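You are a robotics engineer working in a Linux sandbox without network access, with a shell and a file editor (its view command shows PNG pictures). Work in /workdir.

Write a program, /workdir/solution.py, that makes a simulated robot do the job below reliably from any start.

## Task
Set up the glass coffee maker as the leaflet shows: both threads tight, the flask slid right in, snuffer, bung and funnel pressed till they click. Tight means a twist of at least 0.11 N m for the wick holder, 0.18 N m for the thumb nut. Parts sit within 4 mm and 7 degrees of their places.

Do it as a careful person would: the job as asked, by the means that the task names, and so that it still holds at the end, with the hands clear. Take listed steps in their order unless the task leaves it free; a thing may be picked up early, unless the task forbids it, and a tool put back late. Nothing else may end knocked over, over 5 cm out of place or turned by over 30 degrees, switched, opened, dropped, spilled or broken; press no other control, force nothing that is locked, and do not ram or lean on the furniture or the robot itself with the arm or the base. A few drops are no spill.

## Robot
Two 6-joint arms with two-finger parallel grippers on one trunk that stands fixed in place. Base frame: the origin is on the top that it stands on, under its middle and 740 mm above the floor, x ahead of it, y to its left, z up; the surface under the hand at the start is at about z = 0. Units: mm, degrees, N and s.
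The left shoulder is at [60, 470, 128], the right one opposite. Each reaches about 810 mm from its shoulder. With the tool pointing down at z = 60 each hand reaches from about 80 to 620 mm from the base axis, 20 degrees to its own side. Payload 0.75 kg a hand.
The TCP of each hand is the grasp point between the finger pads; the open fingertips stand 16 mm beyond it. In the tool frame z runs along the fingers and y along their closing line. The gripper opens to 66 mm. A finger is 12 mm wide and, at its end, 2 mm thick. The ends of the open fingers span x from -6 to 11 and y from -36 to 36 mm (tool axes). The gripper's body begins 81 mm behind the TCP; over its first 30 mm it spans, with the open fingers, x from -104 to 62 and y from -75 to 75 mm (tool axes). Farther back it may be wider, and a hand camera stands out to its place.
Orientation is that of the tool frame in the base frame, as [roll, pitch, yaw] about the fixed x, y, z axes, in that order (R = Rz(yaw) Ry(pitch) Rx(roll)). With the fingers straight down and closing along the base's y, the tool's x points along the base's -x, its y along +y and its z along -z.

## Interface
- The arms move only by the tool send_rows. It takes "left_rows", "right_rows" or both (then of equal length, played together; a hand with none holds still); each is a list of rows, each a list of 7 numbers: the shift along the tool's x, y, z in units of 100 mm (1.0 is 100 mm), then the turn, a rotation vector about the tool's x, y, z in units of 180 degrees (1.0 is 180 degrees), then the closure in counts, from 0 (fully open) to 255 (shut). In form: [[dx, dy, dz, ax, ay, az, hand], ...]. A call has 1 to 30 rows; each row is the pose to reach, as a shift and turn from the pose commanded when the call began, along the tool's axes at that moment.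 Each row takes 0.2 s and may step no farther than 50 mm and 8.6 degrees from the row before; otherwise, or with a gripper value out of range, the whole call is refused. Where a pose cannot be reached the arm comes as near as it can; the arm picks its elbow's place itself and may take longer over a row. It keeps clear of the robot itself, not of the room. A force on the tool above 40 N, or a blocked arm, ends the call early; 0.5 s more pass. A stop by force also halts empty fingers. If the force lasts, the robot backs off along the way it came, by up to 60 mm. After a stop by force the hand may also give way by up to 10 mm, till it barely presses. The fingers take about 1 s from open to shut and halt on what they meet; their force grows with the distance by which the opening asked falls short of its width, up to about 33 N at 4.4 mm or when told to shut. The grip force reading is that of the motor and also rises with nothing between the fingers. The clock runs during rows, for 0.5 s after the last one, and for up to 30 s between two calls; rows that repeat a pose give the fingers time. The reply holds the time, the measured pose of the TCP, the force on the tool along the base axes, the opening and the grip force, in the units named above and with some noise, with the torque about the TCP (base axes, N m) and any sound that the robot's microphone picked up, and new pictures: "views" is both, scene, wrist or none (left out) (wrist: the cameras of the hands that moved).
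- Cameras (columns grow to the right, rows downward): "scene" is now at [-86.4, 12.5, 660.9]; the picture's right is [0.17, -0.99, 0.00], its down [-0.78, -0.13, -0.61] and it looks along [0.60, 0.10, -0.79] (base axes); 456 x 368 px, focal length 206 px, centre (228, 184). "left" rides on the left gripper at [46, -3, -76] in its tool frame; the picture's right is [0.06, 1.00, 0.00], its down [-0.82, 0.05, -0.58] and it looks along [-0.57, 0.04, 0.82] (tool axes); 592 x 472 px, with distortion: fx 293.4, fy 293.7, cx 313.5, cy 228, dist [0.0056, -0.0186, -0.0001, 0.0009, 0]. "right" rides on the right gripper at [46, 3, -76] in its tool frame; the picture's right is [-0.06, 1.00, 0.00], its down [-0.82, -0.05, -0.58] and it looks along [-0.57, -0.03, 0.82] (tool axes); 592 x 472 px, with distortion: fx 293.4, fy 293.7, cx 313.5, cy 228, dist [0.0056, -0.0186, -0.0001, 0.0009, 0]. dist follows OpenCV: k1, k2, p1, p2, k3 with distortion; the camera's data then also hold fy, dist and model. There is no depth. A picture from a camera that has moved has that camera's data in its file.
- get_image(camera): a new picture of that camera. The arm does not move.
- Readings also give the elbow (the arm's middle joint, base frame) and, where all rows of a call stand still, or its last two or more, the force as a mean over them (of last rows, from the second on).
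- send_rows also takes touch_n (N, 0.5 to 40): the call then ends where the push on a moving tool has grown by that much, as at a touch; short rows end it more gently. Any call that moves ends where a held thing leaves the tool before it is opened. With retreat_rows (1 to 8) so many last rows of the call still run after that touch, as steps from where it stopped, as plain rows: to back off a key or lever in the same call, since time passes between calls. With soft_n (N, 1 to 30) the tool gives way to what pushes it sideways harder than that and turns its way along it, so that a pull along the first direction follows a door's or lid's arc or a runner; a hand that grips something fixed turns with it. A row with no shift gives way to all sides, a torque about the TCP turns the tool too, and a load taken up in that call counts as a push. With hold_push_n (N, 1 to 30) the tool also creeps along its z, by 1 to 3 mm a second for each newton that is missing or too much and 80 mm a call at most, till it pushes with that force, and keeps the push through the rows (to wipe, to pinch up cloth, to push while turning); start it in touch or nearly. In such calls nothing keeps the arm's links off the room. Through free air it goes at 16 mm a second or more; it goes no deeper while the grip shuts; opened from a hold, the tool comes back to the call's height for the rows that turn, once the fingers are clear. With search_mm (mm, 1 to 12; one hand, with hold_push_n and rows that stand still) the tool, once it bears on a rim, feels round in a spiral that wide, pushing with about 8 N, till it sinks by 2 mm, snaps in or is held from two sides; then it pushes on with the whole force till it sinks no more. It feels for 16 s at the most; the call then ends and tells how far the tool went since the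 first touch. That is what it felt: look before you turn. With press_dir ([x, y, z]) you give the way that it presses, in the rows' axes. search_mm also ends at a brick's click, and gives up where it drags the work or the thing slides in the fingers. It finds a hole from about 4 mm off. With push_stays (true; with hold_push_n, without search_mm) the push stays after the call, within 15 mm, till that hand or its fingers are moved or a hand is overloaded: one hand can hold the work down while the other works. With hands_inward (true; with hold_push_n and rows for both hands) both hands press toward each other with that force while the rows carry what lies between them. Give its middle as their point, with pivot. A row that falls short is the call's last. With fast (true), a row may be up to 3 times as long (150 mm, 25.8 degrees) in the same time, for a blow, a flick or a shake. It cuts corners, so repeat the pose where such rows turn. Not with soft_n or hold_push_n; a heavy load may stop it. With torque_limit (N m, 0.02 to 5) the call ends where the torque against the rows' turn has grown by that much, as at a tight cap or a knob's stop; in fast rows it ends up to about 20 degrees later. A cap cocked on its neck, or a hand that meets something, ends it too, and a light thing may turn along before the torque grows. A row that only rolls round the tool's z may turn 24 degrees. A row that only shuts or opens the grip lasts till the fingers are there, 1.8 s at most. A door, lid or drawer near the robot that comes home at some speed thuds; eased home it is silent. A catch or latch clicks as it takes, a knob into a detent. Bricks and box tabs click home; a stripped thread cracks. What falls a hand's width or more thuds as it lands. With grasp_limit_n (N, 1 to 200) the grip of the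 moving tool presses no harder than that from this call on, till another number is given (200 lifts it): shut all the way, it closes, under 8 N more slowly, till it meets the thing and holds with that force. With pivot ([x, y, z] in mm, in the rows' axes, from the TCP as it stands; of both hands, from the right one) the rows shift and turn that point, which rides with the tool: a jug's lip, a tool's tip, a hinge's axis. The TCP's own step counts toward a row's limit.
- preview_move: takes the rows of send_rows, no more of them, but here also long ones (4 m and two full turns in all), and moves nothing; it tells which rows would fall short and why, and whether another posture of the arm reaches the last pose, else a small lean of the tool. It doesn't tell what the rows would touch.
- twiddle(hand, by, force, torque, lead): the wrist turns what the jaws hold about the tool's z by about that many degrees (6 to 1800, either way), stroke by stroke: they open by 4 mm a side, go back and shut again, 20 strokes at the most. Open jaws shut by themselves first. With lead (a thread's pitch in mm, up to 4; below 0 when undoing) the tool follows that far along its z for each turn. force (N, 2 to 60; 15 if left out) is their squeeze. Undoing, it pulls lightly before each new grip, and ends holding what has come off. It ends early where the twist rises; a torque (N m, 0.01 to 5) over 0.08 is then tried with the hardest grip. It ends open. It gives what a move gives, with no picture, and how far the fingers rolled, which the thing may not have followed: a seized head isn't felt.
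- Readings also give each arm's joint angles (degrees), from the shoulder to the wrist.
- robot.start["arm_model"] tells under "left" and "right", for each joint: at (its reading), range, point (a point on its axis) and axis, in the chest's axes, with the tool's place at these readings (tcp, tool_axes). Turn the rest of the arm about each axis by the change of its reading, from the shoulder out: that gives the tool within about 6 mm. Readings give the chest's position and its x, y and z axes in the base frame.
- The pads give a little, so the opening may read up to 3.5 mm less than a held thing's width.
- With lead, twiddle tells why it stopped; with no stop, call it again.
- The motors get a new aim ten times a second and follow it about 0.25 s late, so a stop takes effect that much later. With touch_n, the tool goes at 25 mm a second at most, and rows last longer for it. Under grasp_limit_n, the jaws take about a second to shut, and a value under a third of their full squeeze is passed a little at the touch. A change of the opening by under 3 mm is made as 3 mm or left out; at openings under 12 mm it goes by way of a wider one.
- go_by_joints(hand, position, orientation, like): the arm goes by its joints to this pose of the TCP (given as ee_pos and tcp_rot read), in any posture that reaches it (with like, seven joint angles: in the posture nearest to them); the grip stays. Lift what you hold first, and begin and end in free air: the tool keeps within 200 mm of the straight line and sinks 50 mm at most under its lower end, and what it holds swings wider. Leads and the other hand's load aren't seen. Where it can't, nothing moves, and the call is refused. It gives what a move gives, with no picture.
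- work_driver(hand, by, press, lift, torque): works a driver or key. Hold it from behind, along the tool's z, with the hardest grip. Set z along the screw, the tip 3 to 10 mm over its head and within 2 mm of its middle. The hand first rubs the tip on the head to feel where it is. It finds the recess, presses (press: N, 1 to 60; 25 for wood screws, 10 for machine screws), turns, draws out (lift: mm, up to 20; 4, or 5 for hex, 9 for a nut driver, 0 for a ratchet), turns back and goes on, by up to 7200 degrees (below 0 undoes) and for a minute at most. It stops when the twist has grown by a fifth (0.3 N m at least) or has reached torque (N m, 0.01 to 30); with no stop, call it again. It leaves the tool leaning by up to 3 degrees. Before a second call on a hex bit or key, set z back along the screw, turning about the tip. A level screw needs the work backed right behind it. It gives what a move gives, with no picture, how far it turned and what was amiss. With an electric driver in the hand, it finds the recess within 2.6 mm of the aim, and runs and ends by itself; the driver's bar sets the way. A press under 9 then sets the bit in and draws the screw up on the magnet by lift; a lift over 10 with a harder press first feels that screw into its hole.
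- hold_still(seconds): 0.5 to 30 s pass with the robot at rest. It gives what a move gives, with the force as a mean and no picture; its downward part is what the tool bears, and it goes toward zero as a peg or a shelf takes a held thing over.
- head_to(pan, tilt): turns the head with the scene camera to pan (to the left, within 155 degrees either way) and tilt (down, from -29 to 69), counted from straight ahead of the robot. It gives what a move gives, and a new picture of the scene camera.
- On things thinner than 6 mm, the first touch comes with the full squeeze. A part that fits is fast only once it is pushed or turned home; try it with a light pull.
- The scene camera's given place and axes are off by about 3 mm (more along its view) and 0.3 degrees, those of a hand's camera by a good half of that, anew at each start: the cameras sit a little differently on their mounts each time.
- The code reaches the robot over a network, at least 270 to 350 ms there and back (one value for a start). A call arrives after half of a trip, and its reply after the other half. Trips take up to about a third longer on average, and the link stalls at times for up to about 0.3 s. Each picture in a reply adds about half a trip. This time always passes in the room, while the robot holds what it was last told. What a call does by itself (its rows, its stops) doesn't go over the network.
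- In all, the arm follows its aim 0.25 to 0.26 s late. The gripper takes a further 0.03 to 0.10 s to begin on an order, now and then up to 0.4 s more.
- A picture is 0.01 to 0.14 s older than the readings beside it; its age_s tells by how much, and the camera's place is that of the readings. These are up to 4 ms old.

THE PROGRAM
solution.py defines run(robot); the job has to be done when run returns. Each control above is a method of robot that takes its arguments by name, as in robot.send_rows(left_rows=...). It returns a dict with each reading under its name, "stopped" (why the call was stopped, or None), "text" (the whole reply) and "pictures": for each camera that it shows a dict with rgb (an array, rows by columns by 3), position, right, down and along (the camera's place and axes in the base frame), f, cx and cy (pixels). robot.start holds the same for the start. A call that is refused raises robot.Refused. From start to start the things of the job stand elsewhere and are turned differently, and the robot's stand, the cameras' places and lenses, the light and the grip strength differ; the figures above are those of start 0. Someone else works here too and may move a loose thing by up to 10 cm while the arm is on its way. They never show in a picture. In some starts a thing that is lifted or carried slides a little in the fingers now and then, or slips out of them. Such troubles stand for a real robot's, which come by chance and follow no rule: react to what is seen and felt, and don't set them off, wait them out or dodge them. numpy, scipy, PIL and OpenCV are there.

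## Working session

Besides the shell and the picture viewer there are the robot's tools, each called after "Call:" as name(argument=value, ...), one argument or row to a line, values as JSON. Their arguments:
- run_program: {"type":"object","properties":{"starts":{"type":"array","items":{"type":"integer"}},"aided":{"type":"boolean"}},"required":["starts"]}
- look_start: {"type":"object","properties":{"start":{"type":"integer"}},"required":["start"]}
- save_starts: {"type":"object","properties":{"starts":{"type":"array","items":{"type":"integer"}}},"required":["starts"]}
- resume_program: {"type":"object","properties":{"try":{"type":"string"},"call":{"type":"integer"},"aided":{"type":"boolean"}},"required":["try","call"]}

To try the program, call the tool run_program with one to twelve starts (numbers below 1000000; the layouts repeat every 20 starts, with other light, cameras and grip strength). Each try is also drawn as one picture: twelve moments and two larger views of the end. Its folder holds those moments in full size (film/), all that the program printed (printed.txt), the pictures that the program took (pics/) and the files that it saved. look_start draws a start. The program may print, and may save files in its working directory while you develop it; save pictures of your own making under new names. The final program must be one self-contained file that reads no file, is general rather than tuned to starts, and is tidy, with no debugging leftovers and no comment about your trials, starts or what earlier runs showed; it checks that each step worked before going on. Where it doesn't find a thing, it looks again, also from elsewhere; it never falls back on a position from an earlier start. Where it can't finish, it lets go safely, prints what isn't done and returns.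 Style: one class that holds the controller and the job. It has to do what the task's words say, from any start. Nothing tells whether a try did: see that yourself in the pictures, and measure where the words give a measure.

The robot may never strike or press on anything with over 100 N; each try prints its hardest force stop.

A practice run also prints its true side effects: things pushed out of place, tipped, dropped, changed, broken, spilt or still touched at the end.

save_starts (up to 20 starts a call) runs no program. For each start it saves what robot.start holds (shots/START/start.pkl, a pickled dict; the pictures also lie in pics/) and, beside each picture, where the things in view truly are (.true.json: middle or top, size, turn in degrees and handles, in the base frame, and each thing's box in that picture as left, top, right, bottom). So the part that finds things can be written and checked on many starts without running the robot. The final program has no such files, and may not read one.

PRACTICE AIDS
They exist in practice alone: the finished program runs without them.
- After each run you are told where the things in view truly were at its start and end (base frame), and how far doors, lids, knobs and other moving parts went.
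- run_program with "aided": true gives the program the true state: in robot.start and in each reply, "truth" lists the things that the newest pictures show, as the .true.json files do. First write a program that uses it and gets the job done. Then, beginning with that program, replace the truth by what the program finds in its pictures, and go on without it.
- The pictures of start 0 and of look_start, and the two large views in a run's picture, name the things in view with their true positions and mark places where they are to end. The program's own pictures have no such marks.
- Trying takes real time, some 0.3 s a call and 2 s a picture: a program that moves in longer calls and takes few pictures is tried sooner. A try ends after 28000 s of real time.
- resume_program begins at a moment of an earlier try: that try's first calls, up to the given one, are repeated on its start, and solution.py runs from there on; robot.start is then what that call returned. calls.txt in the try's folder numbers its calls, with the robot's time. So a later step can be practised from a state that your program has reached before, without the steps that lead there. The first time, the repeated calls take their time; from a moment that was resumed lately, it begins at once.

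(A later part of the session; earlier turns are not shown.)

```bash
cd /workdir && cat src/d_task.py src/e_world.py
```

```text
# --------------------------------------------------------------- the task

# What a part goes on, its pose there, how far above that it begins to enter, the height and width at which it is
# gripped, and the light push under which it goes in. Threaded parts are given where they rest on the start of their threads.
Step = namedtuple("Step", "base seat entry grip width push")
STEPS = {
    BURNER: Step(STAND, shift(0, 0, 6), 6, 17, 52, 3),
    WICK: Step(BURNER, shift(0, 0, 30.5), 5.5, 12.5, 30.6, 3),
    SNUFFER: Step(WICK, shift(0, 0, 14.8), 12.2, 13, 18, 3),
    BRACKET: Step(STAND, POST @ shift(0, 0, 176), 31, 12, 23.2, 4),
    NUT: Step(STAND, POST @ shift(0, 0, 201.7), 5.3, 16, 27.6, 3),
    FLASK: Step(BRACKET, shift(72, 0, -100), 4, 121.5, 51.8, 1.5),
    BUNG: Step(FLASK, shift(0, 0, 113.7), 12.3, 25, 42, 3),
    FUNNEL: Step(BUNG, shift(0, 0, -88.3), 112, 212, 2.5, 3),
    ROD: Step(FUNNEL, shift(0, 0, 90), 127, 110, 13, 1),
    LID: Step(FUNNEL, shift(0, 0, 211.7), 5.5, 28, 20.4, 1),
}
CLICKING = {SNUFFER: 24, BUNG: 28, FUNNEL: 30}

# Degrees till a thread seats, mm a turn, the twist to reach, the push while turning and how much higher to grip for it.
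Thread = namedtuple("Thread", "run pitch twist push rise")
THREADS = {WICK: Thread(720, 2, 0.13, 8, 2), NUT: Thread(2160, 1, 0.27, 3, 0)}
NUT_STIFFNESS = 0.013

# How far things may give way, along and about their own axes, when something is fitted onto them.
PLAY = {STAND: (2, 2, 0, 0, 0, 1.5), BURNER: (0.7, 0.7, 0, 0, 0, 0), BRACKET: (0.2, 0.2, 0, 0.3, 0.5, 0.7),
        FLASK: (1.5, 1.5, 0.2, 1, 1, 0)}
RIM, NECK = 32.5, 105

# The leans at which parts come to rest on the table; they are put down at the first.
LEANS = {BURNER: (0, 90, 137, 180), WICK: (0, 90, 134), SNUFFER: (0, 90, 180), BRACKET: (0, 174), NUT: (0, 70, 180),
         FLASK: (0, 99), BUNG: (0, 66, 180), FUNNEL: (80,), ROD: (98,), LID: (0, 140)}
Kind = namedtuple("Kind", "tilt drawback poses")
BRACKET_NECK = shift(29, 0, -1.5)
TILTS = (-150, -135, -120, -90, -45, -30, -20, -10, 0, 10, 20, 30, 40, 45, 50, 55, 60, 90, 120, 135, 150, 180)
TABLE_TILTS = (-40, 55)
DETOUR = 300


def resting(name, poses):
    """Poses of a thing, raised or lowered till it touches the table."""
    return shift(np.multiply.outer(-carry(poses, SKINS[name])[..., 2].min(-1), UP)) @ poses


def at_rest(name, pose, slack):
    """Whether a part lies on the table by itself, within this many mm."""
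    return abs((resting(name, pose) - pose)[2, 3]) < slack and np.abs(LEANS[name] - lean_of(pose)).min() < 0.5


def off_table(poses):
    """Tool poses, raised as far as keeps the fingers off the table."""
    balls = finger_balls(0)
    lowest = (carry(poses, balls[:, :3])[..., 2] - balls[:, 3]).min(-1)
    return shift(np.multiply.outer(np.maximum(2.5 - lowest, 0), UP)) @ poses


def approach(name):
    """A part's way to its seat, as offsets from there; it is lined up at the second and let go by the last."""
    if name == FLASK:
        return np.array([(85, 0, 4), (55, 0, 4), (-1.5, 0, 4), (-1.5, 0, -1.5)])
    entry = STEPS[name].entry
    return np.outer([entry + (25 if entry < 100 else 15), entry + 4, 24 if name == ROD else -1.5], UP)


def loose_gap(name):
    return max(STEPS[name].width + 11, 24)


def wide_gap(name):
    return min(STEPS[name].width + 24, WIDEST)


def lift_of(name):
    return shift(UP * max(40, STEPS[name].entry + 13))


def backed(pose, mm):
    """A tool pose drawn back and up."""
    return shift(np.multiply.outer(mm, UP / 2)) @ pose @ shift(np.multiply.outer(mm, -UP / 2))


def nose(name):
    """The point of a part that has to find its way in."""
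    return UP * NECK * (name == FLASK)


def grasp_of(name, heading, tilt, aside=0):
    """The tool's pose in a part's frame; the pads rise with the tilt, so that the fingers reach no lower."""
    angle = np.radians(np.abs(tilt))
    ahead, rise = (tilt / 5 - 3, (tilt - 45) / 3) if name == FUNNEL else (0, 8 * np.cos(angle) + 6 * np.sin(angle) - 8)
    return spin(Z, heading) @ hand_pose((ahead, aside, STEPS[name].grip + max(rise, 0)), 0, tilt)


def grasps_of(name, pitch=15):
    """Kinds of grasp: the tilt, the drawback for fitting, and the tool's poses that differ by a turn about the part."""
    headings = np.arange(0, 360, pitch)
    if name == FUNNEL:
        return [Kind(tilt, abs(tilt - 45) / 2, grasp_of(name, headings, tilt, aside))
                for tilt in range(40, 61, 5) for aside in (-RIM, RIM)]
    kinds = [Kind(tilt, max(tilt / 4, -tilt / 2) if abs(tilt) <= 60 else np.inf, grasp_of(name, turn, tilt))
             for tilt in TILTS for turn in ([[0], [180]] if name == BRACKET else [headings])]
    return kinds + [Kind(tilt, np.inf, BRACKET_NECK @ poses) for tilt, _, poses in kinds if name == BRACKET]


def lean_down(name, tilt):
    """The lean nearest to its first at which a part that is gripped with this tilt can be put on the table."""
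    return tilt - np.clip(tilt - LEANS[name][0], *TABLE_TILTS)


# ---------------------------------------------------------- what is where

LENS = {"left": "left camera", "right": "right camera", "scene": "scene camera"}
FOOT = {hand: hand + " shoulder" for hand in HANDS}
SLOTS = ([(hand, kind) for hand in HANDS for kind in ("offset", "flex", "drift")]
         + [*LENS.values(), *FOOT.values(), *THINGS])
SLOT = {name: slice(6 * index, 6 * index + 6) for index, name in enumerate(SLOTS)}
PROBES = np.vstack([np.zeros(6 * len(SLOTS)), PROBE * np.eye(6 * len(SLOTS))])
JOINT_DOUBTS = {"offset": (1.2, 1.2, 1.2, 3, 3, 3), "flex": (0, 0.03, 0.03, 0.15, 0.25, 0),
                "drift": (0.07, 0.07, 0.07, 0.15, 0.15, 0.2)}
USUAL_FLEX = np.array([0, -0.03, -0.035, -0.19, -0.3, 0])
LEAFLET_TOP, OVERHANG = (0, 0, 1, 280), 35
ANCHORS = {STAND: ((0, 0, 6), "steel"), BURNER: ((0, 0, 20), "copper"), WICK: ((0, 0, 10), "brass"),
           SNUFFER: ((0, 0, 14), "steel"), BRACKET: ((0, 0, 14), "dark"), NUT: ((0, 0, 16), "brass"),
           FLASK: ((0, 0, 36), "glass"), BUNG: ((0, 0, 18), "red"), FUNNEL: ((0, 0, 160), "glass"),
           ROD: ((0, 0, 48), "white"), LID: ((0, 0, 10), "dark"), RACK: ((50, 0, 64), "white"),
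           FULL_RACK: ((-30, 0, 150), "glass")}
SPAN = {name: norm(SKINS[name] - anchor).max() for name, (anchor, _) in ANCHORS.items()}
LEAST_FIT = {SNUFFER: 0.5, FLASK: 0.45, FUNNEL: 0.4, RACK: 0.37, FULL_RACK: 0.35}
PLAIN_FIT, SURE = 0.57, 13
SLIP = np.array([2, 0.3, 2, 1, 4, 1])
NOWHERE = shift(0, 0, -5000)
SIGHT_STEPS = np.r_[1.5, 2.5, np.arange(4, 30, 2), np.arange(30, 300, 4)]


def anchor_of(name, poses):
    return moved(poses, ANCHORS[name][0])


def reach_for(view, name):
    """How far off a camera can tell a thing from others."""
    return 380 if GIRTH[name] < 16 else view.reach


class CoffeeMakerJob:
    """Keeps track of arms and parts in one Kalman filter, moves the arms and does the job."""

    def __init__(self, robot):
        self.robot, self.mishaps = robot, (RuntimeError, ValueError, robot.Refused)
        self.random = np.random.default_rng(0)
        self.shoulder = {hand: np.array(robot.start["arm_model"][hand]["point"][1]) + robot.start["chest position"]
                         for hand in HANDS}
        self.read_tool, self.joints, self.gap = {}, {}, {}
        self.order, self.slack = dict.fromkeys(HANDS, 0), {}
        self.opening = {hand: WIDEST for hand in HANDS}
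        self.parent, self.base, self.wood = {}, {}, {}
        self.lost, self.tumbled = set(THINGS).difference(IN_RACK), set()
        self.sides = (-560, 560)
        self.table = prism([(x, y) for x in (-50, 380) for y in (-340, 340)])
        self.leaflet = np.vstack([self.table + [0, 0, 0, 20], LEAFLET_TOP])  # till it is found it may be anywhere
        self.daring, self.heard = 0, ""
        self.turned, self.tightness = dict.fromkeys(THREADS, 0), dict.fromkeys(THREADS, 0)
        self.bias = np.zeros(6 * len(SLOTS))
        self.doubt = np.zeros((len(self.bias),) * 2)
        self.read(robot.start)
        for hand in HANDS:
            self.resync(hand)
            self.put(FOOT[hand], None, shift(self.shoulder[hand]), (2, 2, 2, 0.15, 0.15, 0))
            self.put(LENS[hand], hand, inv(self.read_tool[hand]) @ lens_pose(robot.start["pictures"][hand]),
                     (1.8, 1.8, 2.5, 0.18, 0.18, 0.18))
            self.bias[SLOT[hand, "flex"]] = USUAL_FLEX
            for kind, doubts in JOINT_DOUBTS.items():
                self.doubt[SLOT[hand, kind], SLOT[hand, kind]] = np.diag(np.square(doubts))
        for name in THINGS:
            self.put(name, RACK if name in IN_RACK else None, IN_RACK.get(name, NOWHERE), (1, 1, 0.5, 0.7, 0.7, 0))

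    # ------------------------------------------------------------- filter

    def put(self, name, parent, pose, doubts, frame=np.eye(4)):
        """Place a thing anew, with these standard deviations."""
        self.parent[name], self.base[name] = parent, pose
        self.doubt[SLOT[name]] = self.doubt[:, SLOT[name]] = 0
        self.loosen(name, doubts, frame)

    def lose(self, name):
        """Note that a part has gone down near where it was, and may lie any way."""
        self.put(name, None, resting(name, self.pose(name)), np.zeros(6))
        self.lost.add(name)
        self.tumbled.add(name)

    def loosen(self, name, doubts, frame=np.eye(4)):
        """Allow that a thing has moved, along and about the axes of a frame that is given in its own."""
        self.doubt[SLOT[name], SLOT[name]] += scatter(doubts, frame)

    def forget_drift(self, hand, turned):
        """What is known of an arm's small local errors fades as it moves."""
        slot, kept = SLOT[hand, "drift"], np.exp(-np.abs(turned * JOINT_EFFORT).sum() / 50)
        self.bias[slot] *= kept
        self.doubt[slot] *= kept
        self.doubt[:, slot] *= kept
        self.doubt[slot, slot] += (1 - kept ** 2) * np.diag(np.square(JOINT_DOUBTS["drift"]))

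    def true_links(self, hand, joints, errors=PROBES[0]):
        offset, flex, drift = ((self.bias + errors)[..., SLOT[hand, kind]] for kind in JOINT_DOUBTS)
        frames = links(np.zeros(3), joints + offset + drift + flex * own_weight(joints))
        return self.pose(FOOT[hand], errors)[..., None, :, :] @ frames

    def tool_at(self, hand, joints):
        return self.true_links(hand, joints)[..., 6, :, :]

    def solve(self, hand, pose):
        """The joint readings at which the tool truly has a pose."""
        offset, flex, drift = (self.bias[SLOT[hand, kind]] for kind in JOINT_DOUBTS)
        joints = inverse(np.zeros(3), inv(self.base[FOOT[hand]]) @ pose) - offset - drift
        return joints - flex * own_weight(joints)

    def pose(self, name, errors=PROBES[0]):
        if name is None:
            return np.eye(4)
        if name in HANDS:
            return self.true_links(name, self.joints[name], errors)[..., 6, :, :]
        own = self.base[name] if errors.ndim == 1 else self.base[name] @ nudge(errors[:, SLOT[name]])
        return self.pose(self.parent[name], errors) @ own

    def within(self, frame, name):
        return inv(self.pose(frame)) @ self.pose(name)

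    def relation(self, frame, name, errors=0):
        """A thing's pose in a frame, and how that varies with all that is in doubt."""
        poses = inv(self.pose(frame, PROBES + errors)) @ self.pose(name, PROBES + errors)
        return poses[0], six_of(inv(poses[0]) @ poses[1:]).T / PROBE

    def attach(self, name, parent):
        """From now on a thing moves with another."""
        self.base[name], slope = self.relation(parent, name)
        self.parent[name] = parent
        self.doubt[SLOT[name]] = slope @ self.doubt
        self.doubt[:, SLOT[name]] = self.doubt @ slope.T

    def learn(self, frame, name, pose, weight, pull=np.zeros(6), noise=np.zeros((6, 6))):
        """Take in that a thing has about this pose in a frame; weight and pull are those of the measurement's cost."""
        errors = 0 * self.bias
        for _ in range(3):
            expected, slope = self.relation(frame, name, errors)
            gain = self.doubt @ slope.T @ inv(np.eye(6) + weight @ (slope @ self.doubt @ slope.T + noise))
            errors = gain @ (pull + weight @ (six_of(inv(expected) @ pose) + slope @ errors))
        self.doubt -= gain @ weight @ slope @ self.doubt
        self.doubt = (self.doubt + self.doubt.T) / 2
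        self.bias += errors
        for thing in self.base:
            self.base[thing] = self.base[thing] @ nudge(errors[SLOT[thing]])
            self.bias[SLOT[thing]] = 0

    def pin(self, name, parent, pose, doubts, frame=np.eye(4)):
        """Take in that a thing rests on another with this pose."""
        self.attach(name, parent)
        self.learn(parent, name, pose, inv(scatter(doubts, frame)))

    def known(self, name):
        return not any(name in self.family(lost) for lost in self.lost)

    def held(self, hand):
        return next((name for name in THINGS if self.parent.get(name) == hand), None)

    def family(self, name):
        """A part and all that sits on it."""
        return [name] + [member for child in THINGS if self.parent.get(child) == name for member in self.family(child)]

    # ------------------------------------------------------------- seeing

    def view(self, camera, picture=None):
        """A picture, with the robot marked in it and the colour of the table's wood."""
        view = view_of(LENS[camera], picture or self.robot.get_image(camera=camera)["pictures"][camera])
        into = inv(self.pose(view.camera))
        pieces, balls = [], [FIXED_BALLS]
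        for hand in HANDS:
            pieces += list(carry(into @ self.pose(hand), finger_slices(self.gap[hand])))
            balls += [np.column_stack(self.limbs(hand, self.joints[hand]))] * (hand != camera)
        balls = np.vstack(balls)
        cover_with(view, pieces, np.c_[carry(into, balls[:, :3]), balls[:, 3]], 2 if camera == "scene" else 4)
        points = plan_points().reshape(-1, 3)
        points = points[beyond(self.table, points) < 0]
        cells, shown = cells_of(view, carry(into, points))
        hues = view.hues[cells][shown]
        woody = hues[(hues[:, 1] > 0.08) & (hues[:, 1] < 0.35) & (hues[:, 2] > 0.22)]
        if len(woody) > max(300, len(hues) / 3) or not self.wood:
            self.wood[camera] = np.median(woody, 0)
        view.wood = self.wood.get(camera, self.wood.get("scene"))
        view.reach = 1100 if camera == "scene" else 520
        return view

    def squash(self, name):
        """The linear map by which the fingers flatten the rubber bung, in its own axes."""
        hand = self.parent.get(name)
        if name != BUNG or hand not in HANDS:
            return np.eye(3)
        across = self.within(name, hand)[:3, 1]
        return np.eye(3) - np.outer(across, across) * max(1 - (self.gap[hand] + 1) / STEPS[name].width, 0)

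    def neighbours(self, name, pose):
        """The shapes of the things that may hide one with this pose, in its frame."""
        return [placed(SHAPES[other], inv(pose) @ self.pose(other)) for other in THINGS
< truncated lines 304-323 >
...  rays = points[chosen, None] + unit(ways)[:, None] * np.minimum(SIGHT_STEPS, norm(ways)[:, None])[..., None]
            free = np.ones(len(chosen), bool)
            for shape in opaque:
                free[free] = distance_to(shape, rays[free]).min(1) > -0.5
            return chosen[free][:most]

        edges, painted = in_sight(points, count), front[in_sight(spots[front], 20 + count // 5)]
        return SimpleNamespace(points=points[edges] @ squash, normals=unit(normals[edges] @ inv(squash)),
                               spots=spots[painted] @ squash, paints=paints[painted])

    def fit_fingers(self, hand):
        """Find how a hand's camera sits, from where it sees the open fingers."""
        view = self.view(hand)
        view.cover[1:-1, 1:-1] = UNCOVERED
        prior, slope = self.relation(view.camera, hand)
        model, spread = fingertip_model(inv(prior)[:3, 3]), slope @ self.doubt @ slope.T
        fit = snap(view, model, search(view, model, prior, spread, self.random), prior, spread)
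        if fit.fit > 0.7:
            self.learn(view.camera, hand, fit.pose, fit.weight, fit.pull, scatter((0.3, 0.2, 0.5, 0.2, 0.2, 0.2)))

    def slip(self, name, scale):
        """The covariance of how far a held part may have slid in the fingers."""
        hand = self.parent[name]
        return scatter(scale * SLIP, inv(self.within(hand, name)) @ PAD) if hand in HANDS else 0

    def sight(self, view, name):
        """Seek a thing in a picture near where it is thought to be and learn from it; None if that is unclear.

        A held part is also sought farther off, and taken to have slid if it fits much better there.
        """
        prior, slope = self.relation(view.camera, name)
        others = self.neighbours(name, self.pose(name))
        model = self.model(view, name, prior, others)
        if cells_of(view, carry(prior, model.points))[1].sum() < 24:
            return None
        middle = model.points.mean(0)
        ray, size = middle - inv(prior)[:3, 3], np.sqrt(np.mean(norm(model.points - middle) ** 2))
        blur = 0.12 + 0.15 * norm(ray) / view.focal[0]
        noise = scatter(blur * np.array([1, 1, norm(ray) / size, 80 / size, 80 / size, 60 / size]), facing(middle, ray))
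        best, slid = None, 0
        for scale in (0, 1, 3) if self.parent[name] in HANDS else (0,):
            spread = slope @ self.doubt @ slope.T + noise + self.slip(name, scale)
            pose = search(view, model, prior, spread, self.random)
            outline = self.model(view, name, pose, others)
            fit = snap(view, outline, pose, prior, spread) if len(outline.points) >= 24 else None
            if fit and fit.shown >= 24 and (not best or fit.fit > 1.15 * best.fit):
                best, slid = fit, scale
                self.last = fit, outline, evidence(view, outline, fit.pose[None])[0], prior, spread, scale
        if not best or best.fit < 0.8 * LEAST_FIT.get(name, PLAIN_FIT):
            return False if best and best.fit < 0.35 else None
        self.allow_slip(name, slid)
        self.learn(view.camera, name, best.pose, best.weight, best.pull, noise)
        return True

    def allow_slip(self, name, scale):
        self.doubt[SLOT[name], SLOT[name]] += self.slip(name, scale)

    def look(self, camera):
        """Take a picture, sight what it should show and seek in it what is missing."""
        view = self.view(camera)
        hulls = {name: carry(self.within(view.camera, name), HULLS[name])
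                 for name in THINGS if name not in self.lost & self.tumbled or self.parent[name]}
        share = {name: (cells_of(view, hull)[1] & (norm(hull) < view.reach)).mean() for name, hull in hulls.items()}
        names = sorted(filter(share.get, share), key=lambda name: -share[name] * BULK[name] / norm(hulls[name]).mean())
        before, trials = (self.bias, self.doubt, self.base), []
        for first in range(min(len(names), 3) or 1):
            self.bias, self.doubt, self.base = (store.copy() for store in before)
            verdicts = {name: self.sight(view, name) for name in names[first:] + names[:first]}
            seen = [name for name in verdicts if verdicts[name]]
            absent = [name for name in verdicts if verdicts[name] is False and share[name] > 0.7]
            trials.append((seen, absent, self.bias, self.doubt, self.base))
            if len(absent) < max(len(seen), 1):  # else the first may have been moved and misled the rest
                break
        view.seen, view.absent, self.bias, self.doubt, self.base = max(trials, key=lambda trial: len(trial[0]))
        self.lost = self.lost.union(name for name in view.absent if self.parent[name] is None).difference(view.seen)
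        view.seen += self.find(view)
        return view

    def survey_table(self, view):
        """Find the table's edges, square to the robot, and the leaflet, the one big thing on it."""
        points = plan_points()
        xs, ys = points[0, :, 0], points[:, 0, 1]
        cells, shown = cells_of(view, carry(inv(self.pose(view.camera)), points))
        light, red, yellow = np.moveaxis((view.hues - view.wood)[cells], -1, 0)
        pale = shown & (yellow + 0.15 * np.clip(light, -0.7, 0.3) < -0.19)
        wood, ahead = shown & ~pale & (red > -0.12), (xs > 200) & (xs < 380)
        self.sides = ys[wood[:, ahead].sum(1) > 0.6 * shown[:, ahead].sum(1)][[0, -1]]
        seen = wood.sum(0) > 30
        tones = np.interp(xs, xs[seen], np.ma.median(np.ma.array(light - 2 * red, mask=~wood), 0)[seen])
        steps = np.convolve(np.pad(tones, 8, "edge"), np.sign(np.arange(-8, 9)) / 8, "valid")
        edges = [xs[(sense * steps * beside).argmax()] if (sense * steps * beside).max() > 0.2 else end
                 for sense, beside, end in ((-1, xs < -30, xs[0]), (1, xs > 250, xs[-1]))]
        self.table = prism([(x, y) for x in edges for y in self.sides])
        pale = np.uint8(pale & (beyond(self.table, points) < -10))
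        pales, woods = (cv2.blur(np.float32(mask), (29, 29)) for mask in (pale, wood))
        near = cv2.dilate(np.uint8((pales > 0.2) & (pales > 5 * woods)), np.ones((37, 37)))
        hidden = points[cv2.morphologyEx(pale & near, cv2.MORPH_OPEN, np.ones((7, 7))) > 0]
        self.leaflet = np.array([(0, 0, 1, NOWHERE[2, 3])])
        if len(hidden):
            self.leaflet = np.vstack([prism(hidden) + [0, 0, 0, 10], LEAFLET_TOP])
        if len(hidden) and beyond(self.table, hidden).max() < -25 < hidden[:, 0].min():
            self.leaflet = np.vstack([self.leaflet, wedge(hidden, self.pose(view.camera)[:3, 3], LEAFLET_TOP[3])])

    def table_points(self, pitch):
        """A grid over the table, without the leaflet's place."""
        grid = plan_points(pitch).reshape(-1, 3)
        return grid[(beyond(self.table, grid) < 0) & (beyond(self.leaflet, grid) > 10)]

    def shape_of(self, name):
        """The shape by which a missing thing is sought."""
        return FULL_RACK if name == RACK == self.parent[FUNNEL] else name

    def seats(self, name):
        """Where a part that has tumbled may have dropped in, upright."""
        seats = [(STEPS[name].base, STEPS[name].seat)] + [(RACK, IN_RACK.get(name))] * (name in IN_RACK)
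        return [self.pose(base) @ seat for base, seat in seats]

    def propped(self, name, points):
        """Whether a thing with its anchor over some points of the table may have tumbled onto another."""
        others = np.vstack([carry(self.pose(other), HULLS[other]) for other in THINGS if other != name])
        return (cdist(points[:, :2], others[:, :2]).min(1) < SPAN[name] + 8) & (name in self.tumbled)

    def landed(self, view, name, pose):
        """A pose, moved along the line of sight till the thing just clears the table and its neighbours."""
        shifts = np.outer(np.arange(-15, 26), unit(self.pose(view.camera)[:3, 3] - anchor_of(name, pose)))
        points = carry(pose, HULLS[name]) + shifts[:, None]
        rooms = [distance_to(shape, carry(inv(pose), points)) + 2 for shape in self.neighbours(name, pose)]
        return shift(shifts[np.min([points[..., 2], *rooms], (0, 2)).clip(max=-0.5).argmax()]) @ pose

    def candidates(self, view, name, reach):
        """The likeliest places of a thing on the table, each with its evidence."""
        into, height = inv(self.pose(view.camera)), self.pose(view.camera)[2, 3]
        pitch = np.clip(GIRTH[name] / 5, 2.5, 6) * np.clip(height / 300, 0.6, 1)
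        grid = self.table_points(pitch)
        grid = grid[norm(carry(into, grid)) < reach]
        telling = cv2.GaussianBlur(likeness(view, ANCHORS[name][1]), (0, 0), 0.7 * pitch * view.focal[0] / height)
        rests, found = LEANS[name] if name in self.tumbled else (0,), []
        for lean in [*rests, *(odd for odd in range(0, 181, 30) if np.abs(np.subtract(rests, odd)).min() > 14)]:
            rest = resting(name, spin(Y, lean))
            turns = spin(Z, np.arange(0, 360, 10 if name in ANGULAR or tipped(rest) else 360)) @ rest
            cells, shown = cells_of(view, carry(into, grid + anchor_of(name, rest) * UP))
            likely = grid[shown & (telling[cells] > 0.08)]
            likely = likely if lean in rests else likely[self.propped(name, likely)]
            likely = self.random.permutation(likely)[:(60000 if lean in rests else 20000) // len(turns)]
            poses = np.vstack([shift(likely - anchor_of(name, turn) * [1, 1, 0]) @ turn for turn in turns])
            count = 8 if name not in self.tumbled else 4 if lean in rests else 2
            found += [self.weigh(view, name, pose, pitch) for pose in self.shortlist(view, name, poses, count)]
        return found

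    def shortlist(self, view, name, poses, count):
        """A few of some poses, unlike each other, that a picture speaks for most."""
        ahead, anchors = inv(self.pose(view.camera)) @ poses, anchor_of(name, poses)
        eyes = inv(ahead)[:, :3, 3]
        aspects = np.round(unit(eyes) * 3) @ [1, 7, 49]
        scores, best = np.zeros(len(poses)), []
        for aspect in set(aspects):
            own = np.flatnonzero(aspects == aspect)
            model = self.model(view, name, ahead[own[norm(eyes[own] - eyes[own].mean(0)).argmin()]], count=50)
            scores[own] = np.concatenate([evidence(view, model, ahead[own[first:first + 2000]])
                                          for first in range(0, len(own), 2000)])
        while len(best) < count and scores.max(initial=0) > 0:
            best.append(scores.argmax())
            alike = np.abs(poses[:, :3, :3] - poses[best[-1], :3, :3]).max((1, 2)) < 0.3
            scores[alike & (norm(anchors - anchors[best[-1]]) < 0.2 * GIRTH[name] + 12)] = 0
        return poses[best]

    def judge(self, view, name, pose, doubt, askew=0, others=()):
        """How sure it is that a thing lies near a pose, and its best pose there."""
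        camera, anchor, yaw = self.pose(view.camera), anchor_of(name, pose), 6 * (name in ANGULAR or tipped(pose))
        prior = inv(camera) @ pose
        spread = (scatter([doubt, doubt, 1, askew, askew, max(askew, yaw)], inv(pose) @ shift(anchor))
                  + scatter([0, 0, askew / 2, 0, 0, 0], inv(pose) @ facing(anchor, camera[:3, 3] - anchor)))
        model = self.model(view, name, prior, others, 200)
        if len(model.points) < 8:
            return 0, pose
        fit = snap(view, model, search(view, model, prior, spread, self.random), prior, spread)
        sureness = evidence(view, model, fit.pose[None])[0] * fit.fit * (fit.fit > LEAST_FIT.get(name, PLAIN_FIT))
        return sureness * (2 if name in (RACK, FULL_RACK, FUNNEL) else 1), camera @ fit.pose

    def weigh(self, view, name, pose, doubt):
        """The evidence for a thing lying near a pose, flat on the table or propped on another, and its best pose."""
        flat = self.judge(view, name, pose, doubt)
        if not self.propped(name, anchor_of(name, pose)[None])[0]:
            return flat
        askew = self.judge(view, name, pose, doubt, min(200 / SPAN[name], 10))[1]
        sureness, askew = self.judge(view, name, self.landed(view, name, askew), 1, 2)
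        fair = at_rest(name, self.landed(view, name, flat[1]), 4) and flat[0] >= 0.85 * sureness
        return flat if fair else (0.9 * sureness, askew)

    def blot(self, view, names):
        """Let what known things explain in a picture count for nothing else, save a foot that a part may show on."""
        for name in list(names):
            showing = [part for part in self.lost & self.tumbled if ANCHORS[part][1] != SHAPES[name][0].paint]
            pose, floor = self.within(view.camera, name), 13 * bool(showing and name in (STAND, RACK))
            pixels = project(view, carry(pose, SKINS[name][SKINS[name][:, 2] >= floor])).round().astype(int)
            for pixel in pixels[(np.abs(pixels) < 1000).all(1)]:
                cv2.circle(view.cover, pixel.tolist(), int(2.5 * view.focal[0] / norm(pose[:3, 3])) + 1, 0, -1)

    def place(self, view, name, pose):
        """Take a missing thing to lie where a picture shows it."""
        askew, level, camera = 1.5 * tipped(pose), level_frame(pose), self.pose(view.camera)
        if name in self.tumbled and not at_rest(name, pose, 3):
            self.put(name, view.camera, inv(camera) @ pose, (3, 3, 3, 4, 4, 4), shift(ANCHORS[name][0]))
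            self.attach(name, None)
        else:
            self.put(name, view.camera, inv(camera) @ pose,
                     (3, 3, 3, 1 + askew, 1 + askew, 3 * (name in ANGULAR or tipped(pose))), level)
            self.pin(name, None, resting(name, pose), np.add((FREE, FREE, 0.3, 0.2, 0.2, FREE), askew), level)
        self.lost.remove(name)

    def find(self, view):
        """Place those missing things that a picture shows, the surest first; gives their names.

        The head's camera is too far off to tell how a thing lies that has tumbled.
        """
        names = [name for name in THINGS if name in self.lost - (self.tumbled if view.camera == LENS["scene"] else set())]
        finds = [(name, *self.judge(view, name, seat, 2, 1, self.neighbours(name, seat)))
                 for name in names if name in self.tumbled for seat in self.seats(name)]
        self.blot(view, filter(self.known, THINGS) if names else ())
        finds += [(name, *find) for name in names
                  for find in self.candidates(view, self.shape_of(name), reach_for(view, name))]
        found = []
        while finds := [find for find in finds if find[1] > SURE]:
            name, _, pose = max(finds, key=lambda find: find[1])
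            self.place(view, name, pose)
            found += [member for member in self.family(name) if self.sight(view, member)]
            self.blot(view, self.family(name))
            finds = [(other, self.judge(view, self.shape_of(other), at, 1)[0] if norm((at - pose)[:2, 3]) < 250 else score, at)
                     for other, score, at in finds if other != name]
        return found
```

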